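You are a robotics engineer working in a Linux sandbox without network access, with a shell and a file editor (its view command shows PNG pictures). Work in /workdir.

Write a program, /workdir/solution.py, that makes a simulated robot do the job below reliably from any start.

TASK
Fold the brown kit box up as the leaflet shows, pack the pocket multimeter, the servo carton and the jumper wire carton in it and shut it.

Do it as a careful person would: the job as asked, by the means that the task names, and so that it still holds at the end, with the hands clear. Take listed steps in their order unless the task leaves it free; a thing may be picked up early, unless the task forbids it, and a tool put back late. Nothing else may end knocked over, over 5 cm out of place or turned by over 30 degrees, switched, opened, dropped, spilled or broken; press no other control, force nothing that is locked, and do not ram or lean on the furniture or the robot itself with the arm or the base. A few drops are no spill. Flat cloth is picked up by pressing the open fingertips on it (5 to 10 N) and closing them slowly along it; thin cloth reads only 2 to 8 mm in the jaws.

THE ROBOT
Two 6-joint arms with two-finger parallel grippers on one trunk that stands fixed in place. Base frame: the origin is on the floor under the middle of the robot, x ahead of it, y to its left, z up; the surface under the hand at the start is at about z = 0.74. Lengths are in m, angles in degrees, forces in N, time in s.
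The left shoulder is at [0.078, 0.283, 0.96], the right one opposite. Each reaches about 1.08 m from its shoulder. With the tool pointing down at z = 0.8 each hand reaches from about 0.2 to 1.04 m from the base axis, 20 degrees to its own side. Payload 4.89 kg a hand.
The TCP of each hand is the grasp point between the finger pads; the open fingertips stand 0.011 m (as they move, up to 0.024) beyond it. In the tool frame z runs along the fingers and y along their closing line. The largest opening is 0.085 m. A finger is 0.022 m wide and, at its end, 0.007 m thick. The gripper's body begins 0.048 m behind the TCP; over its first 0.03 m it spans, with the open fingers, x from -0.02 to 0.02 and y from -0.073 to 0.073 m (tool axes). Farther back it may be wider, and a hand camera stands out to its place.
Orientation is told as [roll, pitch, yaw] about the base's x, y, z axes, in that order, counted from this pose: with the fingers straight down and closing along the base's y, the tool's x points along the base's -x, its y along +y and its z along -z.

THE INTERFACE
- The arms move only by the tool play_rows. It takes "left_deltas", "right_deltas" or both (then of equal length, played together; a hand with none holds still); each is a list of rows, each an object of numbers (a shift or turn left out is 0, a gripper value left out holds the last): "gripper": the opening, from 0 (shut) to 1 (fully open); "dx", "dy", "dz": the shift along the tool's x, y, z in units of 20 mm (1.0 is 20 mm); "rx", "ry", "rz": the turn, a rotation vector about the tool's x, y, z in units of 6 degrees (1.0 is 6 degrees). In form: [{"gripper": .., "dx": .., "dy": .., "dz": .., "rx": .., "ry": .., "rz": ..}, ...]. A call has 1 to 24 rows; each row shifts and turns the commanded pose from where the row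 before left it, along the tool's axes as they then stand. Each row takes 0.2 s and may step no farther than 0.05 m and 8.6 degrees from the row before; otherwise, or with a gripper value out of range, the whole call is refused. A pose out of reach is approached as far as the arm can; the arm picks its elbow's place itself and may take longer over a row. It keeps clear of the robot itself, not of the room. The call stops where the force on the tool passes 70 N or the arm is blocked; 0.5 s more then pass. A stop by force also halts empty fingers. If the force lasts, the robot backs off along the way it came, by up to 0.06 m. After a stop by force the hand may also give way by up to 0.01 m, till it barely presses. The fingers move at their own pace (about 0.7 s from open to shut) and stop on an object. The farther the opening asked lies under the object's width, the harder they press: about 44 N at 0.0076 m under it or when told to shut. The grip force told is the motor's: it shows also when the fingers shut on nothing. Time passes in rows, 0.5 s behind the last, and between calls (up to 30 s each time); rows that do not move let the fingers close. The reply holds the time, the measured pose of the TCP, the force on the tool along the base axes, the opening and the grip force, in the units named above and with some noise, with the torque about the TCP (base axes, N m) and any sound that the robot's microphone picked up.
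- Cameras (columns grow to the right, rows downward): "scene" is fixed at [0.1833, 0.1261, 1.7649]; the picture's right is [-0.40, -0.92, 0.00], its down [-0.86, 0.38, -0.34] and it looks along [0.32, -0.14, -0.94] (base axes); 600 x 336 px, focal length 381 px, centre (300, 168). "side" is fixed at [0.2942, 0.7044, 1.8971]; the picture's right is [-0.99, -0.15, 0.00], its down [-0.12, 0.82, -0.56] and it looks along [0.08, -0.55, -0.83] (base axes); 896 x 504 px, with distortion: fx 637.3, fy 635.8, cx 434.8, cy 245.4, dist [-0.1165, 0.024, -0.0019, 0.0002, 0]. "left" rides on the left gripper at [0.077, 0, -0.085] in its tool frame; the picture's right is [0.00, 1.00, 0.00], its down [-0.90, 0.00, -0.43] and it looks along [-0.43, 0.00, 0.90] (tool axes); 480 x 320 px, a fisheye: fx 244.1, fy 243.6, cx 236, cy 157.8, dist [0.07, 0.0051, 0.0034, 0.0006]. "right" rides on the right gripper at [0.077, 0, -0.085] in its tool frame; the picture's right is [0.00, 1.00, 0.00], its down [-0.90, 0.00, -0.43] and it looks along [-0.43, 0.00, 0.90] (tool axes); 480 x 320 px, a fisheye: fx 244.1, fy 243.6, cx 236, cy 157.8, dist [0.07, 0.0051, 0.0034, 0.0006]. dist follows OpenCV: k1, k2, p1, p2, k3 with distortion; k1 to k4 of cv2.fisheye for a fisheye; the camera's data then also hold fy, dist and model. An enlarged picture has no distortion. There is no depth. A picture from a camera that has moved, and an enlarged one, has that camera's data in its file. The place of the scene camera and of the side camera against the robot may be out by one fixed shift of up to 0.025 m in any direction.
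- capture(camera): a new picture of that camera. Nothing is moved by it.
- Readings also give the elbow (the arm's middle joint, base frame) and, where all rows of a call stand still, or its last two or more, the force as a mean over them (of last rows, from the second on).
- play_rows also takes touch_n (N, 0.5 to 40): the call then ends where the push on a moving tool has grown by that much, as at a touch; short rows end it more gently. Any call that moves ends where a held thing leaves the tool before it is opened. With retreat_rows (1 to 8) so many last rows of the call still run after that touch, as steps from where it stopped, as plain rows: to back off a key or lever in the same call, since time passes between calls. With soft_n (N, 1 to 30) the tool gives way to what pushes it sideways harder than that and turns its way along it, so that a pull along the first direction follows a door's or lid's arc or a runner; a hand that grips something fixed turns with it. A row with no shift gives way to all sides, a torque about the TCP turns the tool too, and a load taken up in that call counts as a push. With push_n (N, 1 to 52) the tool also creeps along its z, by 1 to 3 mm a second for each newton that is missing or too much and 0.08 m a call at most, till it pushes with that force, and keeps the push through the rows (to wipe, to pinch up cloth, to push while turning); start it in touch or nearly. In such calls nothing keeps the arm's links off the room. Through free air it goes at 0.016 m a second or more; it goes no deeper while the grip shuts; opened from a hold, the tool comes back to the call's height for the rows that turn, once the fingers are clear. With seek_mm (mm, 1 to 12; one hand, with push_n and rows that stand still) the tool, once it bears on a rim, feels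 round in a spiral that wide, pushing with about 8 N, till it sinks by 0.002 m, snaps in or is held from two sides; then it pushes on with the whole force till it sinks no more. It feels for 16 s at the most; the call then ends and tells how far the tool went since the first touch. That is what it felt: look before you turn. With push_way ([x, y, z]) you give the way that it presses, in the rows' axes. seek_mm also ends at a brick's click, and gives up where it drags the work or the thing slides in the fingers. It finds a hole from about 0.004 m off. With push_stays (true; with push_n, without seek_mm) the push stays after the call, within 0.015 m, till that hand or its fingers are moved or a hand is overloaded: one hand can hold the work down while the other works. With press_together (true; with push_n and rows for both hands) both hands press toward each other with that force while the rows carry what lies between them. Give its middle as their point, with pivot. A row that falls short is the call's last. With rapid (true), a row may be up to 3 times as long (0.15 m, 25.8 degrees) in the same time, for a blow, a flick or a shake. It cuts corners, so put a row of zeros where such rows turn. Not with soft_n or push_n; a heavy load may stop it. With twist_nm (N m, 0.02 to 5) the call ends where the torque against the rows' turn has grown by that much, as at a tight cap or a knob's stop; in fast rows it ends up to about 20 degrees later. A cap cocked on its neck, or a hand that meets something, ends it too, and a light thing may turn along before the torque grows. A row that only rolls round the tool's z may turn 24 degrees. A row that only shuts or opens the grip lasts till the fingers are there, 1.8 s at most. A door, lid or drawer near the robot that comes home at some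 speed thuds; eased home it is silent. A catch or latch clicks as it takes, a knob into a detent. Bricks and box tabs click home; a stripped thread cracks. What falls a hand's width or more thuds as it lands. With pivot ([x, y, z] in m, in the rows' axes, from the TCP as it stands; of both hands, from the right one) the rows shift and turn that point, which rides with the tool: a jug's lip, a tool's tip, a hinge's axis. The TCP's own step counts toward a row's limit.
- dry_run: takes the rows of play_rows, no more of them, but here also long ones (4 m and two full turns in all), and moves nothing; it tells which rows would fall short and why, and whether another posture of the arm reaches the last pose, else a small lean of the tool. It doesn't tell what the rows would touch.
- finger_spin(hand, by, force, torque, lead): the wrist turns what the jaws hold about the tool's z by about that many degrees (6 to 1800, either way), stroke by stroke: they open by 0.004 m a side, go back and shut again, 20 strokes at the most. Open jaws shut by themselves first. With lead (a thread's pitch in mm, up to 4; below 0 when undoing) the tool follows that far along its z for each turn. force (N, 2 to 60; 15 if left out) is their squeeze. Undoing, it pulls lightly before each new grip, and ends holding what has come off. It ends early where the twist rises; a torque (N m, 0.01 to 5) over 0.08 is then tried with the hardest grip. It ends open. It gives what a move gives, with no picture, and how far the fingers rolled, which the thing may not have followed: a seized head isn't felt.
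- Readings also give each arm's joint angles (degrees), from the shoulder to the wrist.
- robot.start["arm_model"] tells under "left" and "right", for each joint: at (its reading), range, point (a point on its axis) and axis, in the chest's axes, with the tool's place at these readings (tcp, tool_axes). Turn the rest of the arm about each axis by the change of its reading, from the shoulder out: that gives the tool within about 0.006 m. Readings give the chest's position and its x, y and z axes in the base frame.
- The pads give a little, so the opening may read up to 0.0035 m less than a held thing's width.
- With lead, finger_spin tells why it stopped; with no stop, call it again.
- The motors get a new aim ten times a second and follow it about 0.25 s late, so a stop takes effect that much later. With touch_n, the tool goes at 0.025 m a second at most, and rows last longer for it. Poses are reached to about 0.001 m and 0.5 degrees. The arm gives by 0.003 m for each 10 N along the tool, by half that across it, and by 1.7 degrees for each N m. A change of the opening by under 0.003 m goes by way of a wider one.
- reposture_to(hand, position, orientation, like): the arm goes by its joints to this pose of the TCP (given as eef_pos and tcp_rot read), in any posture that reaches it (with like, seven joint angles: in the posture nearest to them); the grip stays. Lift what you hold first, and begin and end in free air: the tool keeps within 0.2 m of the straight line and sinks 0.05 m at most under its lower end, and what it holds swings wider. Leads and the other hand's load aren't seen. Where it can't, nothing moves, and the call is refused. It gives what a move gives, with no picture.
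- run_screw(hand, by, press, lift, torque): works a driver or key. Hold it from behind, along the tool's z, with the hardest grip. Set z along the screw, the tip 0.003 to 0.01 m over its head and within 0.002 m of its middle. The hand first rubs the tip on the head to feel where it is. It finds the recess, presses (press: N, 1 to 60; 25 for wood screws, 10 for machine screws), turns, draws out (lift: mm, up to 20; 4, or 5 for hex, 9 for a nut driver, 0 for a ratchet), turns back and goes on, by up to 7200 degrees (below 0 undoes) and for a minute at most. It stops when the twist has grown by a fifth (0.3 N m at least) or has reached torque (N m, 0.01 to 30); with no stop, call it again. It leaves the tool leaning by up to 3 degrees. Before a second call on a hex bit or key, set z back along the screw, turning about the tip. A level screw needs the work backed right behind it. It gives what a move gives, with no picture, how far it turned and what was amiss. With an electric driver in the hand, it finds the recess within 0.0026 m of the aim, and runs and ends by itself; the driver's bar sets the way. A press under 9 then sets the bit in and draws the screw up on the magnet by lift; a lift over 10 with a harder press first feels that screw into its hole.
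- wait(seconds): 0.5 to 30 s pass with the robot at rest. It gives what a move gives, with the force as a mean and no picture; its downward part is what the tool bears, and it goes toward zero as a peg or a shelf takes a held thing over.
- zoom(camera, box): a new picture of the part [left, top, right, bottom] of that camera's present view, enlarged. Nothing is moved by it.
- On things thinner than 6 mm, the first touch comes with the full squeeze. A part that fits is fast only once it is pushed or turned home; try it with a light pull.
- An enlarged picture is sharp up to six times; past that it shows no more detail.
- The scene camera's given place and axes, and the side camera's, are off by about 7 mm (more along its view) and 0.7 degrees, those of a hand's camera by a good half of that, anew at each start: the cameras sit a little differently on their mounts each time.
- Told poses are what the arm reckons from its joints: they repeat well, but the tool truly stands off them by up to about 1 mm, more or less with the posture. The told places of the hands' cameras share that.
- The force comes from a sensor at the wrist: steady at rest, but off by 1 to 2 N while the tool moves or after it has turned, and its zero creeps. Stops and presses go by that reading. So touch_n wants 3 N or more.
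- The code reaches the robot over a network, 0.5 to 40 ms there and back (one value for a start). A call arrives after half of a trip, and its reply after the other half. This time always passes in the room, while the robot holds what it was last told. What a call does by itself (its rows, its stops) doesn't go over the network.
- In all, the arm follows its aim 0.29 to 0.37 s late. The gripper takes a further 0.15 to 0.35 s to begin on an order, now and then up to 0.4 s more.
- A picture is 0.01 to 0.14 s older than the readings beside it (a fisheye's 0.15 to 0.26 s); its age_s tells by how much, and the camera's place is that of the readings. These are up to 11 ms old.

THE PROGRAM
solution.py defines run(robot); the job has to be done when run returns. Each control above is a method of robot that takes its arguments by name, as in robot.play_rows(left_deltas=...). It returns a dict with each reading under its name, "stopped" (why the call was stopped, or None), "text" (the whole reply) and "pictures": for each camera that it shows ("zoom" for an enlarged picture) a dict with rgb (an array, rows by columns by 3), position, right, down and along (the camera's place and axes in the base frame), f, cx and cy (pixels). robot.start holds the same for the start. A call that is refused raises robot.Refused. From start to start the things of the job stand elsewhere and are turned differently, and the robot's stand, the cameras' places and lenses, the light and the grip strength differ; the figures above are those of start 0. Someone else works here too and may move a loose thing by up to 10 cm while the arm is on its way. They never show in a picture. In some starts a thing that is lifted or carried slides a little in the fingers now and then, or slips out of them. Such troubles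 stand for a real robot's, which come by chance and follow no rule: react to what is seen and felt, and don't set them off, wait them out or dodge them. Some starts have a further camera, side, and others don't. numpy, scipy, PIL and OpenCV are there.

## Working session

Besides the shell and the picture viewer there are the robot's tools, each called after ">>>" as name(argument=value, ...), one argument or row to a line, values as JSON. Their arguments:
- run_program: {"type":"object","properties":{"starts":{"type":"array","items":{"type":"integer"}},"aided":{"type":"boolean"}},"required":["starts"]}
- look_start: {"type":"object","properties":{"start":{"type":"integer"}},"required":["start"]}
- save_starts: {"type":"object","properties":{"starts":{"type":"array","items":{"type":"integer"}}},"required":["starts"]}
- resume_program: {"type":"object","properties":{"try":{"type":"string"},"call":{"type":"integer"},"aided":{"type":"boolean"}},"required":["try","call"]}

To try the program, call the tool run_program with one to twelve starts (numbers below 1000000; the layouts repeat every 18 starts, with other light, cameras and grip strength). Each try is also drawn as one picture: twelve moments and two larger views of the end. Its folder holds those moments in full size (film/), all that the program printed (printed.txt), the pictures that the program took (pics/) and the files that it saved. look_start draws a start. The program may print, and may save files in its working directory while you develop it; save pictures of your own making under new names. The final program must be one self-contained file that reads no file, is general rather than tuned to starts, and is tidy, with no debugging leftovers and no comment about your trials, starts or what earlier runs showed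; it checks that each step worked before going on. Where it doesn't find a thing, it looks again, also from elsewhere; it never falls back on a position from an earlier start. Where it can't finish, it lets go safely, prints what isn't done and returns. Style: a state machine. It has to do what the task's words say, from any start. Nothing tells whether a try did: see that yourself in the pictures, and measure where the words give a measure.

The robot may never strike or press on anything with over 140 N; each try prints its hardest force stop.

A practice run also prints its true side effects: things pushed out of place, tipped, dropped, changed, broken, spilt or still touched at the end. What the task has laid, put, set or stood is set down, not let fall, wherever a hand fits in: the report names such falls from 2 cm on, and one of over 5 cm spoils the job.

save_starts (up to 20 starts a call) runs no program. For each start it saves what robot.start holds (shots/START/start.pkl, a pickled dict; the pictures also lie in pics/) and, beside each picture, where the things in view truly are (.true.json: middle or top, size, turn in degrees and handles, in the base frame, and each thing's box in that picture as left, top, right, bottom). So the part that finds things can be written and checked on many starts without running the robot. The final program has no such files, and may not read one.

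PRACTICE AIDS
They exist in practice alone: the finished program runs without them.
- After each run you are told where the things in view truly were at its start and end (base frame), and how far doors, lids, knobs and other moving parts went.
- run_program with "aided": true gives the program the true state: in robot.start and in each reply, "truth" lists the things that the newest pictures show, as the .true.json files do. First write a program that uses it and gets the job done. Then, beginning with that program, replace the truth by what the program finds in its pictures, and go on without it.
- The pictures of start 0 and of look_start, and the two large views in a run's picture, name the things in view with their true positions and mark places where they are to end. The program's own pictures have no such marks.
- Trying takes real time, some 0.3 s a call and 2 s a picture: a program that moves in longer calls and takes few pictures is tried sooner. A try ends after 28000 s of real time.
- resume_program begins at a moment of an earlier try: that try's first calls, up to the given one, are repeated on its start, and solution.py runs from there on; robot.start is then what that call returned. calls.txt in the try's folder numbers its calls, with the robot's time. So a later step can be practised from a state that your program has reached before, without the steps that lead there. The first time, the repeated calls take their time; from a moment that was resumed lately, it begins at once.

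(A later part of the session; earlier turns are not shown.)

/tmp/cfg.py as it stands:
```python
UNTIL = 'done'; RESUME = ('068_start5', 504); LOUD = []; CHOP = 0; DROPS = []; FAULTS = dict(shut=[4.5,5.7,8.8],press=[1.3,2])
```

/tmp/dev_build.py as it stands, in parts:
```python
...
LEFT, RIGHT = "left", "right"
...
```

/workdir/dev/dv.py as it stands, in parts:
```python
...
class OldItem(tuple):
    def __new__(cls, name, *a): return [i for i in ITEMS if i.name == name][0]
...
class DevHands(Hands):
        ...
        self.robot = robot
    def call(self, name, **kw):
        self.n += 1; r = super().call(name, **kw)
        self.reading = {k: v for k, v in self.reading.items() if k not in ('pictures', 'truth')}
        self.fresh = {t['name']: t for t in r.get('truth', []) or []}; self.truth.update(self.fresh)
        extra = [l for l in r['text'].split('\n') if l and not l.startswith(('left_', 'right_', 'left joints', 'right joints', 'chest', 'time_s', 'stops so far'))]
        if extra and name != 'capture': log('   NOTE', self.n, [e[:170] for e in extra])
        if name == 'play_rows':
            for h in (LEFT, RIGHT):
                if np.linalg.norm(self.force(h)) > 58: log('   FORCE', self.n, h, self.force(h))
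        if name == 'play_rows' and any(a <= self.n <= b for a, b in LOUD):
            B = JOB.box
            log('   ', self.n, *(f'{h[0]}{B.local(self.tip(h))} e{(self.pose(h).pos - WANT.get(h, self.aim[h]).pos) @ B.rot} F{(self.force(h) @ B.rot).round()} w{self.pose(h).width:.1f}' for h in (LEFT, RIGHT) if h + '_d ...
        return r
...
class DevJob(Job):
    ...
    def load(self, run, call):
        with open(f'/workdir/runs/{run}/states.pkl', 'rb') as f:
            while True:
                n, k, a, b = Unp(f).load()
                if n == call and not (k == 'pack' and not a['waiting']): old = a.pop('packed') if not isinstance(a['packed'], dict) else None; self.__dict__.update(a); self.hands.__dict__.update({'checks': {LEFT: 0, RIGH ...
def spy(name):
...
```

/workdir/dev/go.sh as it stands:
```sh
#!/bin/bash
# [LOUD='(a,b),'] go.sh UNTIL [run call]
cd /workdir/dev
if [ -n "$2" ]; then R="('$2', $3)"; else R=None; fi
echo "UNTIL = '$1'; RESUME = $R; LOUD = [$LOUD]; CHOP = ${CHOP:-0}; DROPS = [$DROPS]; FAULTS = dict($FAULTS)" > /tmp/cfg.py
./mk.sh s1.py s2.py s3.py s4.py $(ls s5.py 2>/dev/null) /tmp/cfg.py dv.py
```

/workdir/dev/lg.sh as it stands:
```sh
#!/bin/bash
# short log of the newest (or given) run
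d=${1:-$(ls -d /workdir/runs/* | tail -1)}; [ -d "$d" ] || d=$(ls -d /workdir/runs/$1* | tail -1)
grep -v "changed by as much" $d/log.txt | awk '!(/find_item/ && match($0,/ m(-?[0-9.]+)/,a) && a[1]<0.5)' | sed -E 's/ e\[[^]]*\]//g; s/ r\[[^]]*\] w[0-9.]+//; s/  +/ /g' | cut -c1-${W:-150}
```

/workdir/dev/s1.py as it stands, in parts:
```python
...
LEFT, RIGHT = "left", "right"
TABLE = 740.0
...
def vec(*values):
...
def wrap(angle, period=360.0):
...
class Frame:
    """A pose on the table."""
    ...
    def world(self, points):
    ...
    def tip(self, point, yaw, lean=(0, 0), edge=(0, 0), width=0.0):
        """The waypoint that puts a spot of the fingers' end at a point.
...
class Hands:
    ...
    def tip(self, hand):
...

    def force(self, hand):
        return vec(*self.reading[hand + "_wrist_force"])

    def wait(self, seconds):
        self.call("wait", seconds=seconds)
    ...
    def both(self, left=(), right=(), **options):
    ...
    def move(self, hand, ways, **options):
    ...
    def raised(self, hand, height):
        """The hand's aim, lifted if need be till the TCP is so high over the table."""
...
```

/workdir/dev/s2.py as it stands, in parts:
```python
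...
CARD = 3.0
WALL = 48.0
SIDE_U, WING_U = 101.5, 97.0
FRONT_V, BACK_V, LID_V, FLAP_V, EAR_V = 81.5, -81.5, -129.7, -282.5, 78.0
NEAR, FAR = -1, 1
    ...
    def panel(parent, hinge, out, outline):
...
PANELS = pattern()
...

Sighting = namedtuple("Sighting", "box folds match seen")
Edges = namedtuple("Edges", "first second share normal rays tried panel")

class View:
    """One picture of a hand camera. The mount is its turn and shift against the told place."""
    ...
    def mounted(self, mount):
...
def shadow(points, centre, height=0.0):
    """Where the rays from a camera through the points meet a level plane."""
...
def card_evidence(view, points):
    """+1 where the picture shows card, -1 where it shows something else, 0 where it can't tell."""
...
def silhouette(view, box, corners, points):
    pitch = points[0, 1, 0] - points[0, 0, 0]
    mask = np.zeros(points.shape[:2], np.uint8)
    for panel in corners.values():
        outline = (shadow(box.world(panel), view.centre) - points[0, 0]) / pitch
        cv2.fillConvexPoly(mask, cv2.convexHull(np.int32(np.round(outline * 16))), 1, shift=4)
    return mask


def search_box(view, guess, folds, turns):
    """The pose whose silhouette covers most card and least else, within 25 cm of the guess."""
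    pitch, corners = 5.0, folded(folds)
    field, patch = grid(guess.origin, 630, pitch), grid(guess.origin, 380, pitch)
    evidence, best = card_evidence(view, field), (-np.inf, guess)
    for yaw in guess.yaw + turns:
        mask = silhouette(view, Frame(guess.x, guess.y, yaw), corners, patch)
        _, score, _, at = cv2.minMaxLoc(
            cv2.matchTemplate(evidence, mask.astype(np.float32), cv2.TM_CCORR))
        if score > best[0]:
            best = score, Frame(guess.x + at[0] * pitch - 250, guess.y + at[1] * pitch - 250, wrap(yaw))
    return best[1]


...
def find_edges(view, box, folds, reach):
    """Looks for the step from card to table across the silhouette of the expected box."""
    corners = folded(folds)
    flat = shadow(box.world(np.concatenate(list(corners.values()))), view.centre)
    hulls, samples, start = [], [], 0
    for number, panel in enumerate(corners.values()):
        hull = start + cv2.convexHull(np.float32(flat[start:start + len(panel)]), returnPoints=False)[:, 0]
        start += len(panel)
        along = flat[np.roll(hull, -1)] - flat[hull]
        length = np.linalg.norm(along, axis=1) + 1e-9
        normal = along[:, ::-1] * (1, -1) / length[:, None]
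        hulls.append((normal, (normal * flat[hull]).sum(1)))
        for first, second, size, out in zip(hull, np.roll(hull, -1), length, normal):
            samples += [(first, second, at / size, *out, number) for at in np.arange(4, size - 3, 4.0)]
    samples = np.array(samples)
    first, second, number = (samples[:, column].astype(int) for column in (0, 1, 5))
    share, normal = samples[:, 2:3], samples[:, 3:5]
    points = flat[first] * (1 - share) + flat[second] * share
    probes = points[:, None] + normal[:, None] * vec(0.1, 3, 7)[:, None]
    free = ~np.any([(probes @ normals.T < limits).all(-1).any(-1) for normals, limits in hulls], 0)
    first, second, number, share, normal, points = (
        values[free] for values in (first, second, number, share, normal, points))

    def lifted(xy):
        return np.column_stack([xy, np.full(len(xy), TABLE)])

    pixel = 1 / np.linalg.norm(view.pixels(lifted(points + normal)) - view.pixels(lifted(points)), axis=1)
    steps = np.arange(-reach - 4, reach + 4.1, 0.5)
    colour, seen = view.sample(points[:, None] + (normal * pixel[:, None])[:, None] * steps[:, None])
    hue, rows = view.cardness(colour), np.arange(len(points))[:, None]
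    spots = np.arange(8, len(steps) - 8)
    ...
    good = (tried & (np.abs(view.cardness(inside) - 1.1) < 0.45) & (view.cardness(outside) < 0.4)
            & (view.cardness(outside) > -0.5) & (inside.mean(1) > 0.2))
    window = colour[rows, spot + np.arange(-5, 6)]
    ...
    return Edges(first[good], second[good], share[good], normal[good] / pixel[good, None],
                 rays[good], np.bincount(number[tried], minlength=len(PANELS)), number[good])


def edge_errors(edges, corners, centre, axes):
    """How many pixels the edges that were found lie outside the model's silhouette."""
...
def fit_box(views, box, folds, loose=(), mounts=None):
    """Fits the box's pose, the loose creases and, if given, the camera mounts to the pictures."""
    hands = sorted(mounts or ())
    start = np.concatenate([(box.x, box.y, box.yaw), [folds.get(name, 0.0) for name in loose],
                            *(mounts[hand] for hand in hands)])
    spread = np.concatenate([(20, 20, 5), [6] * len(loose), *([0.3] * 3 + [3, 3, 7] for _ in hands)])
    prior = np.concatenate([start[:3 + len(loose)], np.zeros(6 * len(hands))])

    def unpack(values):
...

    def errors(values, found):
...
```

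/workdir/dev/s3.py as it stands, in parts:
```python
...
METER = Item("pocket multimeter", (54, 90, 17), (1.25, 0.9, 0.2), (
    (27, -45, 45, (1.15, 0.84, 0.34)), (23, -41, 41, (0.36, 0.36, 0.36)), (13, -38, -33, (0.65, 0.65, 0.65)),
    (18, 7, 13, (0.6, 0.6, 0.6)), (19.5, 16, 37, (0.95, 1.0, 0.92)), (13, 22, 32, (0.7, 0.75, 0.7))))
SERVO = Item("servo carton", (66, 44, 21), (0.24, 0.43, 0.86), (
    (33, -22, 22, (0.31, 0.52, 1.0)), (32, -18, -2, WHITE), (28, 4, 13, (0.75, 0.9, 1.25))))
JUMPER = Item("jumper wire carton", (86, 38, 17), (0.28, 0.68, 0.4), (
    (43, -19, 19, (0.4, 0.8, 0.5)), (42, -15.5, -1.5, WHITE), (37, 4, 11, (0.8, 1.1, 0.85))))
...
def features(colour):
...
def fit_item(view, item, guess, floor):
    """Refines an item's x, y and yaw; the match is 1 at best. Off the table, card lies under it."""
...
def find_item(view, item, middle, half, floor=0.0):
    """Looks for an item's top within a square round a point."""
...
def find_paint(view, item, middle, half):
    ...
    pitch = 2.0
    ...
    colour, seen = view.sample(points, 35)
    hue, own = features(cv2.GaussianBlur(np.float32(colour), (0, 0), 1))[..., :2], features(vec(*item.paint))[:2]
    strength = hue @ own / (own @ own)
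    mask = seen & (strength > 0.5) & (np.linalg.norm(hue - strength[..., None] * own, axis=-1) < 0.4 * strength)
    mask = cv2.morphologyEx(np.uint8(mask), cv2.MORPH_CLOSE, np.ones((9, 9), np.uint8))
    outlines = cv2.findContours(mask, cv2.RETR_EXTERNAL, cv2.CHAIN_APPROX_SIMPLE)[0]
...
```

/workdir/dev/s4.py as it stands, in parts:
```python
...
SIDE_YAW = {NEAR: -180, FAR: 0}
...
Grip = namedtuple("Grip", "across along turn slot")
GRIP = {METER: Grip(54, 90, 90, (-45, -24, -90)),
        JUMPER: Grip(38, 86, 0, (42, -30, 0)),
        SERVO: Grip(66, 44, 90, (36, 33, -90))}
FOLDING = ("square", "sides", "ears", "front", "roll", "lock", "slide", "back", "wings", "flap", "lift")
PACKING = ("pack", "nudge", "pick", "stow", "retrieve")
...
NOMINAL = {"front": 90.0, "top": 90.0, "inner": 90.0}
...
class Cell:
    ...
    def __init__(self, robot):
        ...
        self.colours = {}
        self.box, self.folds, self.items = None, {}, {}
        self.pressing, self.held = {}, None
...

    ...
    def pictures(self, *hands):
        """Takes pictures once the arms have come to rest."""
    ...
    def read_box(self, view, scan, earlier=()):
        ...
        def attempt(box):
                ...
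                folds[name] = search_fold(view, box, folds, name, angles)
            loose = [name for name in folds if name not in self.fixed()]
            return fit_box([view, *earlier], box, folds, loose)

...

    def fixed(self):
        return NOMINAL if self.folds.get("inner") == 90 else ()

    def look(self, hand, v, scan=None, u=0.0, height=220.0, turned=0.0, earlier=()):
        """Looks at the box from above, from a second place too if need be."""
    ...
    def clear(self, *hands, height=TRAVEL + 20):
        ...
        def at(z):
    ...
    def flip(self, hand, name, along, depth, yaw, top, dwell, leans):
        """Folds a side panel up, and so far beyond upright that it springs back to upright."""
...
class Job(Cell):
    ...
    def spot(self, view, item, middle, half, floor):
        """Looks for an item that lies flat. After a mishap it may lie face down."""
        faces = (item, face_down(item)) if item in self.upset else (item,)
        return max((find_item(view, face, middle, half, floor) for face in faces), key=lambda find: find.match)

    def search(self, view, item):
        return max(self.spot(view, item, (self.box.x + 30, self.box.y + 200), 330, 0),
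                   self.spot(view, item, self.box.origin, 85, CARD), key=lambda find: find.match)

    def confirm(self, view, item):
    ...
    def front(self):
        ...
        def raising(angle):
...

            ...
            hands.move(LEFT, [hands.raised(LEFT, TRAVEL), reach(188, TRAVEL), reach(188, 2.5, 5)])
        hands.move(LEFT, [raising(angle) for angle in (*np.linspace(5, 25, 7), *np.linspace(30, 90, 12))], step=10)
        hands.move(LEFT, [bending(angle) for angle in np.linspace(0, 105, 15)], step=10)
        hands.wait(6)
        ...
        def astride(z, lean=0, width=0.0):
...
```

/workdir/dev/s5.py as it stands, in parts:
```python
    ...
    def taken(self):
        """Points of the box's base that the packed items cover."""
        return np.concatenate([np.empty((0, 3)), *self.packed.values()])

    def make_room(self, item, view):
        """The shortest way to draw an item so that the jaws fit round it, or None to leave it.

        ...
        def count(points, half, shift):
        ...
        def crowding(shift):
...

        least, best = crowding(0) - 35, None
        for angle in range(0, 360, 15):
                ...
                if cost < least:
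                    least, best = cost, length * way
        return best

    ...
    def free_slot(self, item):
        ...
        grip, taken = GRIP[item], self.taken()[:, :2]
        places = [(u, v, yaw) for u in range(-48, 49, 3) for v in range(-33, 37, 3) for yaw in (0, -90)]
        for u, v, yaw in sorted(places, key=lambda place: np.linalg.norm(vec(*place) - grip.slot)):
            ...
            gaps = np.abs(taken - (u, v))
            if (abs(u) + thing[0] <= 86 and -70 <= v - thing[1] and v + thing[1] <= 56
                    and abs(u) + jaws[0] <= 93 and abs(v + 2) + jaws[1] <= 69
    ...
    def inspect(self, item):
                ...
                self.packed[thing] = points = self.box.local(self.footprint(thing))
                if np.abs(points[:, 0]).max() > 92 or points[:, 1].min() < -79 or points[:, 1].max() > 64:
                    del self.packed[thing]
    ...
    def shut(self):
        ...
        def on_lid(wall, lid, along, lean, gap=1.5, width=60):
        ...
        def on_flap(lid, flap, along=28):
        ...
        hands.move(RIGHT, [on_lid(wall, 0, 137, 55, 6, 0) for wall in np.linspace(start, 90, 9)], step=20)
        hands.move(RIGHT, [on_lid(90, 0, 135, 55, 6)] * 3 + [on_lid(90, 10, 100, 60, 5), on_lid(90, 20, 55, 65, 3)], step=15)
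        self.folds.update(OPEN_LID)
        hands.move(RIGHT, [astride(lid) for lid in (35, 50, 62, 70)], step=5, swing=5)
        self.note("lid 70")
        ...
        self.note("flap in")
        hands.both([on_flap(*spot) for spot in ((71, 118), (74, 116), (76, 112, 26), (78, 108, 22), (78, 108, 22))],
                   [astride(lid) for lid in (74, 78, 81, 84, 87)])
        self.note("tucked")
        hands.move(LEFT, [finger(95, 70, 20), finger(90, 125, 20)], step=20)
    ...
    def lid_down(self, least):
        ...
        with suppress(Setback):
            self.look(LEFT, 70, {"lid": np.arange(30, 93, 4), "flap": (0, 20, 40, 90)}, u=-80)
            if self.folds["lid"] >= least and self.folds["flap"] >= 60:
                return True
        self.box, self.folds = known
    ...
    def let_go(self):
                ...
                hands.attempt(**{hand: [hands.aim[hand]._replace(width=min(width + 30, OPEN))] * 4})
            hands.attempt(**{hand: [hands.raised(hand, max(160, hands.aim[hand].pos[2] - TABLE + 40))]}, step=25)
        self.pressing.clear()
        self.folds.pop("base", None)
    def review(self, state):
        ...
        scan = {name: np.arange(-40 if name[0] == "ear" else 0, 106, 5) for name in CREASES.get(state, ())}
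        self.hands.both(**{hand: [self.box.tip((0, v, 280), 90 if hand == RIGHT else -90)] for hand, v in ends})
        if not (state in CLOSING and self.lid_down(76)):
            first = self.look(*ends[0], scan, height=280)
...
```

```bash
cd /workdir/dev; fs=""; for n in 101 102 103 104 105 106; do fs="$fs $(ls ../runs/058_start$n/pics/*left.png | tail -1)"; done; python3 mont.py 3 0.85 $fs ../runs/072_start5/pics/600_left.png $(ls ../runs/071_start5/pics/*left.png | sed -n 3p) $(ls ../runs/070_start5/pics/*left.png | sed -n 2p)
```

```text
(no output)
```

View /tmp/m.png

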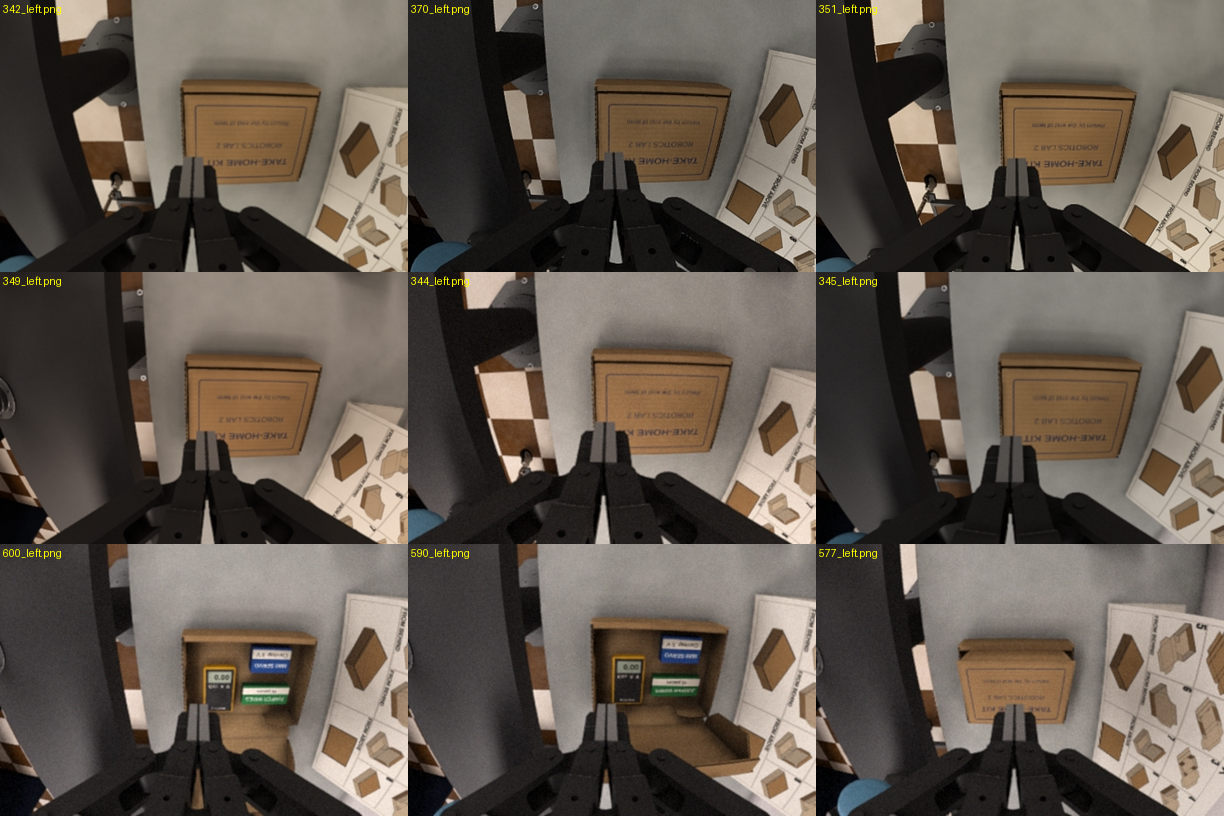

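```bash
cd /workdir/dev; cat >> s2.py <<'EOF'


def covered(view, box):
    """Whether the box's top looks like card all over, so that no item shows."""
    top = box.world([[(u, v, WALL) for u in range(-70, 71, 4)] for v in range(-50, 51, 4)])
    evidence = card_evidence(view, shadow(top, view.centre))
    return evidence.sum() > 0.6 * np.count_nonzero(evidence)
EOF
grep -n "^WALL\|WALL *[,=]" s2.py | head -3
cat > /tmp/cov.py <<'EOF'
import glob, json, pickle, sys, types
from PIL import Image
exec(open('/workdir/dev/s1.py').read()); exec(open('/workdir/dev/s2.py').read()); exec(open('/workdir/dev/s3.py').read())
_m = sys.modules['devmod'] = types.ModuleType('devmod')
for _c in (Way, Frame, Item): _c.__module__ = 'devmod'; setattr(_m, _c.__name__, _c)
for f in sorted(glob.glob('/workdir/runs/0[4-7]*/looks.pkl')):
    out=[]
    with open(f,'rb') as o:
        while True:
            try: n, d, b0, f0, scan, b, fo, fresh = pickle.load(o)
            except Exception as e: break
            if 'lid' in scan and d['hand']=='left' and 'back' not in scan:
                v=View.__new__(View); v.__dict__.update(d); v.rgb=d['data']['rgb'].astype(np.float32)+2; v.clear=v.clear.astype(np.float32)
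                top = b.world([[(u, w, WALL) for u in range(-70, 71, 4)] for w in range(-50, 51, 4)])
                e = card_evidence(v, shadow(top, v.centre))
                t=fresh.get('brown kit box lid',{}).get('now',np.nan)
                out.append('%.2f(%d lid %.0f/%.0f)'%(e.sum()/max(1,np.count_nonzero(e)), np.count_nonzero(e), fo['lid'], t))
    if out: print(f.split('/')[-2], *out[:4])
EOF
python3 /tmp/cov.py
```

```text
4:WALL = 48.0
50:WALLS = np.concatenate([np.linspace((*start, 0), (*end, 0), 200) for start, end in (
043_start10 1.00(860 lid 90/92)
044_start10 0.99(874 lid 90/92)
045_start0 0.99(839 lid 90/93)
045_start14 0.99(843 lid 90/93)
045_start8 0.98(841 lid 89/92)
049_start20 0.99(852 lid 91/93)
049_start22 0.99(860 lid 90/93)
049_start23 0.99(829 lid 90/93)
049_start24 0.99(855 lid 91/93)
049_start25 0.99(855 lid 91/93)
052_start26 0.99(852 lid 90/93)
052_start28 0.99(874 lid 90/95)
052_start29 0.99(857 lid 90/93)
052_start31 0.99(858 lid 90/93)
052_start32 0.98(866 lid 90/93)
052_start33 0.99(840 lid 90/93)
061_start30 1.00(853 lid 91/93)
063_start30 1.00(856 lid 90/93)
068_start5 0.99(837 lid 89/95)
071_start5 0.99(589 lid 71/30) 1.00(607 lid 33/22) 1.00(601 lid 35/22) 1.00(614 lid 34/22)
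072_start5 -0.19(780 lid 90/-0) -0.16(779 lid 90/-0) -0.14(785 lid 90/-0) -0.15(795 lid 90/-0)
```

```bash
cd /workdir/dev; python3 - <<'PY'
s=open('s5.py').read()
s=s.replace('''            self.look(LEFT, 70, {"lid": np.arange(30, 93, 4), "flap": (0, 20, 40, 90)}, u=-80)
            if self.folds["lid"] >= least and self.folds["flap"] >= 60:
''','''            view = self.look(LEFT, 70, {"lid": np.arange(30, 93, 4), "flap": (0, 20, 40, 90)}, u=-80)
            if covered(view, self.box) and self.folds["lid"] >= least and self.folds["flap"] >= 60:
''')
open('s5.py','w').write(s)
PY
FAULTS='shut=[4.5,5.7,8.8],press=[1.3,2]' ./go.sh done 068_start5 504
```

```text
(no output)
```

>>> resume_program(
  try="068_start5",
  call=504,
  aided=true,
)

```text
start 5: the program ran to its end; ended at 1036 s after 86 calls; force stops 0; side effects: none; picture: runs/073_start5/film.png
truly, at the start (base frame, m): brown kit box middle [0.377, -0.204, 0.741], turned -161.0 degrees; pocket multimeter middle [0.279, 0.069, 0.748], turned 25.0 degrees; brown kit box inside top [0.378, -0.206, 0.743], turned -161.0 degrees; servo carton middle [0.275, 0.176, 0.75], turned 152.0 degrees; jumper wire carton middle [0.49, 0.107, 0.748], turned 42.0 degrees; wiring chart middle [0.697, 0.485, 0.915], turned -90.0 degrees; box leaflet middle [0.676, -0.122, 0.873], turned -85.0 degrees; brown kit box left lid wing middle [0.553, -0.365, 0.741], turned to 0.0 degrees (shut 90.0, open 0.0); brown kit box left back ear middle [0.529, -0.264, 0.741], turned to 0.0 degrees (shut 90.0, open 0.0); yellow patch plug middle [0.4, 0.228, 0.746], turned -90.0 degrees; yellow patch plug middle [0.4, 0.318, 0.746], turned -90.0 degrees; brown kit box lid middle [0.443, -0.399, 0.741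], turned to 0.0 degrees (shut 90.0, open 0.0); brown kit box left side middle [0.496, -0.164, 0.741], turned to 0.0 degrees (shut 90.0, open 0.0); brown kit box lid flap middle [0.474, -0.49, 0.741], turned to 0.0 degrees (shut 90.0, open 0.0); blue patch plug middle [0.4, 0.373, 0.746], turned -90.0 degrees; brown kit box back wall middle [0.411, -0.304, 0.741], turned to -0.0 degrees (shut 90.0, open 0.0)
truly, at the end (base frame, m): brown kit box middle [0.385, -0.062, 0.741], turned 179.0 degrees; pocket multimeter middle [0.341, -0.085, 0.751], turned -1.0 degrees; brown kit box inside top [0.385, -0.064, 0.743], turned 179.0 degrees; servo carton middle [0.426, -0.026, 0.753], turned 179.0 degrees; jumper wire carton middle [0.426, -0.095, 0.751], turned 179.0 degrees; brown kit box wall top middle [0.386, 0.016, 0.79], turned to 88.6 degrees (shut 90.0, open 0.0); brown kit box lid middle [0.385, -0.069, 0.79], turned to 92.0 degrees (shut 90.0, open 0.0); brown kit box right lid wing middle [0.289, -0.065, 0.772], turned to 93.9 degrees (shut 90.0, open 0.0); brown kit box lid flap middle [0.386, 0.009, 0.772], turned to 86.2 degrees (shut 90.0, open 0.0); brown kit box right side middle [0.284, -0.061, 0.766], turned to 89.9 degrees (shut 90.0, open 0.0); brown kit box inner wall middle [0.386, 0.013, 0.766], turned to 92.0 degrees (shut 90.0, open 0.0); brown kit box front wall middle [0.386, 0.02, 0.766], turned to 89.5 degrees (shut 90.0, open 0.0); brown kit box right back ear middle [0.31, -0.14, 0.766], turned to 89.4 degrees (shut 90.0, open 0.0); brown kit box back wall middle [0.384, -0.145, 0.766], turned to 87.3 degrees (shut 90.0, open 0.0); brown kit box left lid wing middle [0.481, -0.067, 0.772], turned to 93.1 degrees (shut 90.0, open 0.0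); brown kit box left side middle [0.487, -0.063, 0.766], turned to 89.9 degrees (shut 90.0, open 0.0)
truly, parts that move: brown kit box left lid wing turns from 90 (shut) to 0 (open) degrees: 0 at the start, 0 to 93.9 on the way, 93.1 at the end; brown kit box left back ear turns from 90 (shut) to 0 (open) degrees: 0 at the start, 0 to 90.1 on the way, 89.4 at the end; brown kit box lid turns from 90 (shut) to 0 (open) degrees: 0 at the start, -0.4 to 92 on the way, 92 at the end; brown kit box left side turns from 90 (shut) to 0 (open) degrees: 0 at the start, 0 to 89.9 on the way, 89.9 at the end; brown kit box lid flap turns from 90 (shut) to 0 (open) degrees: 0 at the start, 0 to 111.9 on the way, 86.2 at the end; brown kit box back wall turns from 90 (shut) to 0 (open) degrees: -0 at the start, -0 to 90.5 on the way, 87.3 at the end; brown kit box wall top turns from 90 (shut) to 0 (open) degrees: 87.5 at the start, 87 to 88.6 on the way, 88.6 at the end; brown kit box inner wall turns from 90 (shut) to 0 (open) degrees: 91.7 at the start, 91.7 to 92.1 on the way, 92 at the end
shut: FAULT
shut: FAULT
shut: FAULT
press: FAULT
press: FAULT
The box is folded, packed and shut.
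```

```bash
cd /workdir/dev; cp final_v1.py ../solution.py; W=170 ./lg.sh | head -90
```

```text
== shut call=505 t=892.7
[508] r box 386,-72,-0.3 m0.90 err [-0.3 -4.6] 0.3 
[511] SETBACK FAULT l[-0.3 93.2 24. ] w0.0 lid=6 back=86 earFb=89
== recover call=511 t=905.1
[518] l box 389,-80,-0.3 m0.85 err [-2.9 2.7] 0.3 back=96/38 lid=90/-0 flap=90/56
[521] l box 387,-80,-0.3 m0.87 err [-1.1 2.6] 0.3 back=36 lid=0/-0 flap=55/56
[524] r box 387,-80,-0.3 m0.85 err [-1. 2.5] 0.3 back=39 lid=-1/-0 flap=20/56
== shut call=524 t=920.1
[527] r box 386,-73,-0.3 m0.85 err [ 0.2 -4.1] 0.3 flap=28/56
[531] SETBACK FAULT l[ 0.2 93. 24. ] w0.0 back=90 lid=46 earFb=90 earNb=90
== recover call=531 t=936.2
[539] l box 386,-61,-0.3 m0.63 err [-0.6 1.7] 0.3 back=76/46 lid=99/21 flap=52/56
[542] l box 386,-60,-0.5 m0.82 err [-1.4 1.3] 0.5 back=45 lid=35/21 flap=60/56
[545] r box 385,-60,-0.3 m0.87 err [-0.4 1.2] 0.3 back=47 lid=20/21 flap=60/56
== shut call=545 t=954.2
[548] r box 385,-57,-0.3 m1.00 err [-0.2 -1.9] 0.3 
[552] lid 70 l[ 0.3 93.4 23.5] w0.0 back=90 lid=66 earNb=90 earFb=90
[554] flap in l[ 0.6 70.1 74.7] w0.0 flap=112 back=85 lid=73
[555] SETBACK FAULT l[ 0.1 78.5 54.8] w0.0 flap=95 lid=83
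== recover call=555 t=977.8
[563] l box 386,-64,-0.7 m0.95 err [-0.6 2.2] -0.3 lid=82/83 flap=90/92
== press call=563 t=989.4
[564] SETBACK FAULT l[-57.2 72.3 189.8] w0.0 
== recover call=564 t=990.9
[571] l box 386,-64,-0.8 m0.97 err [-0.6 2.1] -0.2 lid=82/83 flap=91/92
== press call=571 t=997.6
[573] SETBACK FAULT l[-0.2 68.5 54.4] w0.0 flap=86 lid=92
== recover call=573 t=1003.1
[580] l box 387,-64,-0.8 m0.97 err [-2.1 2.2] -0.2 lid=90/92 flap=90/86
== press call=580 t=1010.5
[584] pressed l[ 0.8 68.2 54. ] w0.0 
[590] l box 388,-64,-0.8 m0.96 err [-3. 2.2] -0.2 lid=90/92 flap=90/86
```

```bash
cd /workdir/dev; sed -n 1,70p s2.py; sed -n 1,100p s3.py; awk 'length>110 {print FILENAME": "FNR": "length}' s[1-6].py; python3 -m pyflakes --version 2>/dev/null
```

```text
# ---------------------------------------------------------------------------- the box's pattern

CARD = 3.0
WALL = 48.0
SIDE_U, WING_U = 101.5, 97.0
FRONT_V, BACK_V, LID_V, FLAP_V, EAR_V = 81.5, -81.5, -129.7, -282.5, 78.0
NEAR, FAR = -1, 1

Panel = namedtuple("Panel", "parent hinge out corners")


def pattern():
    """The blank's panels, parents first: hinge point, way out from the hinge, corners when flat."""
    def panel(parent, hinge, out, outline):
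        return Panel(parent, vec(*hinge, CARD / 2), vec(*out, 0),
                     np.array([(u, v, z) for u, v in outline for z in (0, CARD)], float))

    def across(parent, hinge_v, *half):
        return panel(parent, (0, hinge_v), (0, np.sign(hinge_v)),
                     [(side * u, v) for u, v in half for side in (NEAR, FAR)])

    def beside(parent, side, hinge, out, *outline):
        return panel(parent, (side * hinge[0], hinge[1]), (side * out[0], out[1]),
                     [(side * u, v) for u, v in outline])

    panels = {
        "base": panel(None, (0, BACK_V), (0, 1), [(side * SIDE_U, v) for side in (NEAR, FAR) for v in (FRONT_V, BACK_V)]),
        "front": across("base", FRONT_V, (SIDE_U, FRONT_V), (SIDE_U, 129.7)),
        "top": across("front", 129.7, (98, 129.7), (98, 136.3)),
        "inner": across("top", 136.3, (98, 136.3), (95.5, 182.5)),
        "back": across("base", BACK_V, (SIDE_U, BACK_V), (SIDE_U, LID_V)),
        "lid": across("back", LID_V, (WING_U, LID_V), (WING_U, FLAP_V)),
        "flap": across("lid", FLAP_V, (92, FLAP_V), (81, -322.5)),
    }
    for side in (NEAR, FAR):
        panels["side", side] = beside("base", side, (SIDE_U, 0), (1, 0), (SIDE_U, EAR_V),
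                                      (149.5, EAR_V), (149.5, -EAR_V), (SIDE_U, -EAR_V))
        panels["wing", side] = beside("lid", side, (WING_U, 0), (1, 0), (WING_U, -136.5), (113, -143.5),
                                      (125, -157.5), (137, -180), (137, -260.5), (WING_U, -276.5))
        for end, root, tip in ((1, EAR_V, 138.0), (-1, -EAR_V, -133.3)):
            panels["ear", side, end] = beside(
                ("side", side), side, (0, root), (0, end), (104.5, root), (104.5, tip),
                (137.6, tip), (147.6, tip - 20 * end), (147.6, root))
    return panels


PANELS = pattern()

# Points along the inner and the outer faces of the folded box's walls.
WALLS = np.concatenate([np.linspace((*start, 0), (*end, 0), 200) for start, end in (
    *(((u, -83), (u, 83)) for u in (-103, -100, 100, 103)),
    *(((-103, v), (103, v)) for v in (-77, 73.4, 83)))])


def folded(folds):
    """Each panel's corners in the box frame, with the creases at the given angles."""
    poses, corners = {None: (np.eye(3), np.zeros(3))}, {}
    for name, panel in PANELS.items():
        rot, shift = poses[panel.parent]
        angle = folds.get(name, 0.0)
        if angle:
            up = vec(0, 0, 1)
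            bend = (np.eye(3) + sind(angle) * (np.outer(up, panel.out) - np.outer(panel.out, up))
                    + (cosd(angle) - 1) * (np.outer(up, up) + np.outer(panel.out, panel.out)))
            rot, shift = rot @ bend, shift + rot @ (panel.hinge - bend @ panel.hinge)
        poses[name] = rot, shift
        corners[name] = panel.corners @ rot.T + shift
    return corners


# ---------------------------------------------------------------------------- the things on the table

Item = namedtuple("Item", "name size paint face")
Find = namedtuple("Find", "pose match")

# Colours are told against the table's. A face lists the patches printed on the top: half length
# in x, from y, to y, and the colour.
WHITE, GREY, BROWN = (1.45, 1.42, 1.4), (0.75, 0.75, 0.75), (0.7, 0.5, 0.33)
METER = Item("pocket multimeter", (54, 90, 17), (1.25, 0.9, 0.2), (
    (27, -45, 45, (1.15, 0.84, 0.34)), (23, -41, 41, (0.36, 0.36, 0.36)), (13, -38, -33, (0.65, 0.65, 0.65)),
    (18, 7, 13, (0.6, 0.6, 0.6)), (19.5, 16, 37, (0.95, 1.0, 0.92)), (13, 22, 32, (0.7, 0.75, 0.7))))
SERVO = Item("servo carton", (66, 44, 21), (0.24, 0.43, 0.86), (
    (33, -22, 22, (0.31, 0.52, 1.0)), (32, -18, -2, WHITE), (28, 4, 13, (0.75, 0.9, 1.25))))
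JUMPER = Item("jumper wire carton", (86, 38, 17), (0.28, 0.68, 0.4), (
    (43, -19, 19, (0.4, 0.8, 0.5)), (42, -15.5, -1.5, WHITE), (37, 4, 11, (0.8, 1.1, 0.85))))
ITEMS = (METER, JUMPER, SERVO)


def face_down(item):
    return item._replace(face=((*item.face[0][:3], item.paint),))


def features(colour):
    return np.stack([warmth(colour), 2 * greenness(colour), 0.7 * np.log(colour.mean(-1))],
                    -1).astype(np.float32)


def face_template(item, pitch, floor, skew=(0, 0)):
    """Points on and just round an item's top, and how they look with its foot seen shifted by skew."""
    def axis(length):
        half = np.ceil((length / 2 + 4) / pitch)
        return np.arange(-half, half + 1) * pitch

    x, y = np.meshgrid(axis(item.size[0]), axis(item.size[1]))
    colour = np.full(x.shape + (3,), BROWN if floor else GREY)
    layers = [(share, item.face[0]) for share in (1.0, 0.5)] + [(0.0, patch) for patch in item.face]
    for share, (half, low, high, paint) in layers:
        across, along = x - share * skew[0], y - share * skew[1]
        inside = np.minimum(half - np.abs(across), np.minimum(along - low, high - along))
        paint = vec(*paint) * (0.7 if share else 1)
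        colour += np.clip(0.5 + inside / (2 * pitch), 0, 1)[..., None] * (paint - colour)
    return np.stack([x, y], -1), features(colour)


def fit_item(view, item, guess, floor):
    """Refines an item's x, y and yaw; the match is 1 at best. Off the table, card lies under it."""
    skew = (view.centre[:2] - guess[:2]) * item.size[2] / (view.centre[2] - TABLE - floor)
    points, template = face_template(item, 1.5, floor, skew @ turn("z", guess[2])[:2, :2])
    mean = template.mean((0, 1))
    template = (template - mean) / np.linalg.norm(template - mean)

    def compare(pose):
        colour, _ = view.sample(pose[:2] + points @ turn("z", pose[2])[:2, :2].T, floor + item.size[2])
        looks = features(colour)
        offset = looks.mean((0, 1))
        likeness = ((looks - offset) * template).sum() / (np.linalg.norm(looks - offset) + 1e-6)
        return likeness, np.linalg.norm((offset - mean)[:2])

    simplex = guess + np.vstack([np.zeros(3), np.diag([2.0, 2.0, 4.0])])
    pose = minimize(lambda trial: -compare(trial)[0], guess, method="Nelder-Mead",
                    options=dict(initial_simplex=simplex, xatol=0.1, fatol=1e-3)).x
    likeness, off_colour = compare(pose)
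    return Find(Frame(*pose), likeness - 0.5 * off_colour)


def find_item(view, item, middle, half, floor=0.0):
    """Looks for an item's top within a square round a point."""
    pitch, height = 3.0, floor + item.size[2]
    field = grid(middle, 1.42 * half + 50, pitch)
    colour, seen = view.sample(field, height)
    looks = cv2.GaussianBlur(features(colour) * seen[..., None], (0, 0), 0.6)
    looks += np.random.default_rng(0).normal(0, 0.04, looks.shape).astype(np.float32)
    template, centre, peaks = face_template(item, pitch, floor)[1], (len(field) - 1) / 2, []
    for yaw in range(0, 360, 10):
        turned = cv2.warpAffine(looks, cv2.getRotationMatrix2D((centre, centre), yaw, 1),
                                looks.shape[:2], borderMode=cv2.BORDER_REFLECT)
        scores = cv2.matchTemplate(turned, template, cv2.TM_CCOEFF_NORMED)
        cells = np.moveaxis(np.indices(scores.shape), 0, -1) + np.array(template.shape[:2]) // 2
        offsets = pitch * (cells[..., ::-1] - centre) @ turn("z", yaw)[:2, :2].T
        scores[np.abs(offsets).max(-1) > half] = -1
        at = np.unravel_index(np.argmax(scores), scores.shape)
        peaks.append((scores[at], *(field[0, 0] + centre * pitch + offsets[at]), yaw))
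    guesses = []
    for _, *pose in sorted(peaks, reverse=True):
        if len(guesses) < 3 and all(abs(wrap(pose[2] - other[2])) > 45 for other in guesses):
            guesses.append(vec(*pose))
    return max((fit_item(view, item, guess, floor) for guess in guesses), key=lambda find: find.match)


def find_held(view, item, expected, along, floor):
    """Where an item hangs in the jaws; it may have slid along them or down."""
    return max((fit_item(view, item, vec(*expected.origin[:2] + slide * along, expected.yaw), floor - sag)
                for slide in (0, -16, 16) for sag in (0, 5, 10)), key=lambda find: find.match)


def free_depth(views, box):
    """The x of the foot of what stands behind the blank: the first long, straight step in light."""
    pitch = 2.0
    points = grid((box.x + 100, box.y - 70), 300, pitch)
    total, count = 0.0, 1e-3
s2.py: 27: 122
s2.py: 270: 115
s3.py: 145: 113
s3.py: 147: 112
s4.py: 236: 111
s4.py: 307: 114
s4.py: 370: 115
s5.py: 271: 125
s5.py: 278: 116
s5.py: 329: 113
s5.py: 339: 112
```

```bash
cd /workdir/dev; grep -n "\.seen\|\.tried\|\.panel\b\|LID_V\|NOMINAL\|\.force(\|SIDE_YAW\|\.upset\|MID_YAW" s[1-6].py dv.py | cut -c1-150; python3 - <<'PY'
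import re,ast
t=''.join(open(f's{i}.py').read()+'\n' for i in range(1,7))
names=set(re.findall(r'def (\w+)',t))|set(re.findall(r'^([A-Z_]+)\b',t,re.M))|set(re.findall(r'self\.(\w+)',t))
for n in sorted(names):
    c=len(re.findall(r'\b'+n+r'\b',t))
    if c<2: print('once',n)
tree=ast.parse(t)
for f in ast.walk(tree):
    if isinstance(f,ast.FunctionDef):
        st={n.id for n in ast.walk(f) if isinstance(n,ast.Name) and isinstance(n.ctx,ast.Store)}|{a.arg for a in f.args.args}
        ld={n.id for n in ast.walk(f) if isinstance(n,ast.Name) and isinstance(n.ctx,ast.Load)}
        u=st-ld-{'_','self'}
        if u: print(f.name,u)
PY
```

```text
s1.py:19:MID_YAW = {LEFT: -40.0, RIGHT: 30.0}
s1.py:135:            return vec(lean_u, lean_v, MID_YAW[hand] + wrap(yaw - MID_YAW[hand]))
s2.py:6:FRONT_V, BACK_V, LID_V, FLAP_V, EAR_V = 81.5, -81.5, -129.7, -282.5, 78.0
s2.py:31:        "back": across("base", BACK_V, (SIDE_U, BACK_V), (SIDE_U, LID_V)),
s2.py:32:        "lid": across("back", LID_V, (WING_U, LID_V), (WING_U, FLAP_V)),
s2.py:288:    panels = np.concatenate([edges.panel for edges in found])
s2.py:290:    tried = sum(edges.tried for edges in found)
s4.py:5:SIDE_YAW = {NEAR: -180, FAR: 0}
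s4.py:24:NOMINAL = {"front": 90.0, "top": 90.0, "inner": 90.0}
s4.py:42:        self.waiting, self.packed, self.upset, self.nudges = list(ITEMS), {}, set(), []
s4.py:81:        return NOMINAL if self.folds.get("inner") == 90 else ()
s4.py:235:        faces = (item, face_down(item)) if item in self.upset else (item,)
s4.py:307:                self.flip(LEFT, name, 20, WALL, SIDE_YAW[side], 160, 10, ((3 if side == NEAR else 0, 0), (0, 12)))
s4.py:424:        self.folds.update(NOMINAL)
s5.py:53:        if item in self.upset and not inside:
s5.py:353:            self.upset.add(self.waiting[0])
dv.py:29:                if np.linalg.norm(self.force(h)) > 58: log('   FORCE', self.n, h, self.force(h))
dv.py:32:            log('   ', self.n, *(f'{h[0]}{B.local(self.tip(h))} e{(self.pose(h).pos - WANT.get(h, self.aim[h]).pos) @ B.rot} F{(self.force(h)
once force
once run
```

```bash
cd /workdir/dev; for i in 1 2 3 4 5; do cp s$i.py s$i.v15; done; python3 - <<'PY'
def edit(f, *pairs):
    s=open(f).read()
    for a,b in pairs:
        assert s.count(a)==1,(f,a,s.count(a))
        s=s.replace(a,b)
    open(f,'w').write(s)
edit('s1.py',('''    def force(self, hand):
        return vec(*self.reading[hand + "_wrist_force"])

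''',''))
edit('dv.py',('''    def call(self, name, **kw):
        self.n += 1;''','''    def force(self, hand): return vec(*self.reading[hand + "_wrist_force"])
    def call(self, name, **kw):
        self.n += 1;'''))
edit('s2.py',
('''        "base": panel(None, (0, BACK_V), (0, 1), [(side * SIDE_U, v) for side in (NEAR, FAR) for v in (FRONT_V, BACK_V)]),
''','''        "base": panel(None, (0, BACK_V), (0, 1),
                      [(side * SIDE_U, v) for side in (NEAR, FAR) for v in (FRONT_V, BACK_V)]),
'''),
('"box folds match seen"','"box folds match"'),
('"first second share normal rays tried panel"','"first second share normal rays tried"'),
('for number, panel in enumerate(corners.values()):','for panel in corners.values():'),
('(first, second, at / size, *out, number) for at','(first, second, at / size, *out) for at'),
('''    first, second, number = (samples[:, column].astype(int) for column in (0, 1, 5))
''','''    first, second = samples[:, :2].astype(int).T
'''),
('''    first, second, number, share, normal, points = (
        values[free] for values in (first, second, number, share, normal, points))
''','''    first, second, share, normal, points = (values[free] for values in (first, second, share, normal, points))
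'''),
('''                 rays[good], np.bincount(number[tried], minlength=len(PANELS)), number[good])
''','''                 rays[good], tried.sum())
'''),
('''        return np.concatenate([
            edge_errors(edges, corners, *(view.mounted(fitted[view.hand]) if fitted else (view.centre, view.axes)))
            for view, edges in zip(views, found)])
''','''        cameras = [view.mounted(fitted[view.hand]) if fitted else (view.centre, view.axes) for view in views]
        return np.concatenate([edge_errors(edges, corners, *camera) for edges, camera in zip(found, cameras)])
'''),
('''    panels = np.concatenate([edges.panel for edges in found])
    hits = np.bincount(panels[np.abs(errors(values, found)) < 1.3], minlength=len(PANELS))
    tried = sum(edges.tried for edges in found)
    return Sighting(box, folds, hits.sum() / max(tried.sum(), 60), dict(zip(PANELS, zip(hits, tried))))
''','''    hits = np.count_nonzero(np.abs(errors(values, found)) < 1.3)
    return Sighting(box, folds, hits / max(sum(edges.tried for edges in found), 60))
'''),
('''    """Fits the box's pose, the loose creases and, if given, the camera mounts to the pictures."""
''','''    """Fits the box's pose, the loose creases and, if given, the camera mounts to the pictures.

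    The match is the share of the outline in view that has an edge where the model puts it.
    """
'''))
edit('s3.py',
('ITEMS = (METER, JUMPER, SERVO)','ITEMS = (METER, SERVO, JUMPER)'),
('''    hue, own = features(cv2.GaussianBlur(np.float32(colour), (0, 0), 1))[..., :2], features(vec(*item.paint))[:2]
    strength = hue @ own / (own @ own)
    mask = seen & (strength > 0.5) & (np.linalg.norm(hue - strength[..., None] * own, axis=-1) < 0.4 * strength)
''','''    hue = features(cv2.GaussianBlur(np.float32(colour), (0, 0), 1))[..., :2]
    own = features(vec(*item.paint))[:2]
    strength = hue @ own / (own @ own)
    astray = np.linalg.norm(hue - strength[..., None] * own, axis=-1)
    mask = seen & (strength > 0.5) & (astray < 0.4 * strength)
'''))
edit('s4.py',
('''        JUMPER: Grip(38, 86, 0, (42, -30, 0)),
        SERVO: Grip(66, 44, 90, (36, 33, -90))}
''','''        SERVO: Grip(66, 44, 90, (36, 39, -90)),
        JUMPER: Grip(38, 86, 0, (42, -30, 0))}
'''),
('NOMINAL = {','LOCKED_WALL = {'),
('self.folds.update(NOMINAL)','self.folds.update(LOCKED_WALL)'),
('''    def fixed(self):
        return NOMINAL if self.folds.get("inner") == 90 else ()

''',''),
('''            loose = [name for name in folds if name not in self.fixed()]
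''','''            loose = [name for name in folds if not (self.locked and name in LOCKED_WALL)]
'''),
('self.box, self.folds, self.items = None, {}, {}','self.box, self.folds, self.locked, self.items = None, {}, False, {}'),
('''        self.folds.update(LOCKED_WALL)
''','''        self.locked = True
        self.folds.update(LOCKED_WALL)
'''),
('''        return max((find_item(view, face, middle, half, floor) for face in faces), key=lambda find: find.match)
''','''        return best(find_item(view, face, middle, half, floor) for face in faces)
'''),
('''        return max(self.spot(view, item, (self.box.x + 30, self.box.y + 200), 330, 0),
                   self.spot(view, item, self.box.origin, 85, CARD), key=lambda find: find.match)
''','''        return best([self.spot(view, item, (self.box.x + 30, self.box.y + 200), 330, 0),
                     self.spot(view, item, self.box.origin, 85, CARD)])
'''),
('''                self.flip(LEFT, name, 20, WALL, SIDE_YAW[side], 160, 10, ((3 if side == NEAR else 0, 0), (0, 12)))
''','''                leans = (3 if side == NEAR else 0, 0), (0, 12)
                self.flip(LEFT, name, 20, WALL, SIDE_YAW[side], 160, 10, leans)
'''),
('''        hands.move(LEFT, [raising(angle) for angle in (*np.linspace(5, 25, 7), *np.linspace(30, 90, 12))], step=10)
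''','''        angles = *np.linspace(5, 25, 7), *np.linspace(30, 90, 12)
        hands.move(LEFT, [raising(angle) for angle in angles], step=10)
'''))
edit('s3.py',
('''def face_down(item):''','''def best(finds):
    return max(finds, key=lambda find: find.match)


def face_down(item):'''),
('''    return max((fit_item(view, item, guess, floor) for guess in guesses), key=lambda find: find.match)
''','''    return best(fit_item(view, item, guess, floor) for guess in guesses)
'''),
('''    return max((fit_item(view, item, vec(*expected.origin[:2] + slide * along, expected.yaw), floor - sag)
                for slide in (0, -16, 16) for sag in (0, 5, 10)), key=lambda find: find.match)
''','''    return best(fit_item(view, item, vec(*expected.origin[:2] + slide * along, expected.yaw), floor - sag)
                for slide in (0, -16, 16) for sag in (0, 5, 10))
'''))
edit('s2.py',
('''    evidence, best = card_evidence(view, field), (-np.inf, guess)
''','''    evidence, most, pose = card_evidence(view, field), -np.inf, guess
'''),
('''        if score > best[0]:
            best = score, Frame(guess.x + at[0] * pitch - 250, guess.y + at[1] * pitch - 250, wrap(yaw))
    return best[1]
''','''        if score > most:
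            most, pose = score, Frame(guess.x + at[0] * pitch - 250, guess.y + at[1] * pitch - 250, wrap(yaw))
    return pose
'''))
edit('s5.py',
('least, best = crowding(0) - 35, None','least, shortest = crowding(0) - 35, None'),
('least, best = cost, length * way\n        return best','least, shortest = cost, length * way\n        return shortest'),
('for v in range(-33, 37, 3)','for v in range(-33, 40, 3)'),
('v + thing[1] <= 56','v + thing[1] <= 61'),
('points[:, 1].max() > 64','points[:, 1].max() > 68'),
('''        hands.move(RIGHT, [on_lid(90, 0, 135, 55, 6)] * 3 + [on_lid(90, 10, 100, 60, 5), on_lid(90, 20, 55, 65, 3)], step=15)
''','''        hands.move(RIGHT, [on_lid(90, 0, 135, 55, 6)] * 3
                   + [on_lid(90, 10, 100, 60, 5), on_lid(90, 20, 55, 65, 3)], step=15)
'''),
('''        hands.both([on_flap(*spot) for spot in ((71, 118), (74, 116), (76, 112, 26), (78, 108, 22), (78, 108, 22))],
                   [astride(lid) for lid in (74, 78, 81, 84, 87)])
''','''        tucking = (71, 118), (74, 116), (76, 112, 26), (78, 108, 22), (78, 108, 22)
        hands.both([on_flap(*spot) for spot in tucking], [astride(lid) for lid in (74, 78, 81, 84, 87)])
'''),
('''            hands.attempt(**{hand: [hands.raised(hand, max(160, hands.aim[hand].pos[2] - TABLE + 40))]}, step=25)
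''','''            height = max(160, hands.aim[hand].pos[2] - TABLE + 40)
            hands.attempt(**{hand: [hands.raised(hand, height)]}, step=25)
'''),
('''        self.hands.both(**{hand: [self.box.tip((0, v, 280), 90 if hand == RIGHT else -90)] for hand, v in ends})
''','''        self.hands.both([self.box.tip((0, 100, 280), -90)], [self.box.tip((0, -290, 280), 90)])
'''))
edit('dv.py',("self.__dict__.update(a); self.hands","self.__dict__.update(a); self.locked = self.folds.get('inner') == 90; self.hands"))
PY
awk 'length>110 {print FILENAME": "FNR": "length}' s[1-6].py; grep -n "best\b" s[1-6].py | cut -c1-120; ./go.sh done
```

```text
s2.py:192:    """The angle of one crease that explains the picture best; in doubt, the expected one."""
s3.py:19:def best(finds):
s3.py:50:    """Refines an item's x, y and yaw; the match is 1 at best. Off the table, card lies under it."""
s3.py:91:    return best(fit_item(view, item, guess, floor) for guess in guesses)
s3.py:96:    return best(fit_item(view, item, vec(*expected.origin[:2] + slide * along, expected.yaw), floor - sag)
s4.py:233:        return best(find_item(view, face, middle, half, floor) for face in faces)
s4.py:236:        return best([self.spot(view, item, (self.box.x + 30, self.box.y + 200), 330, 0),
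```

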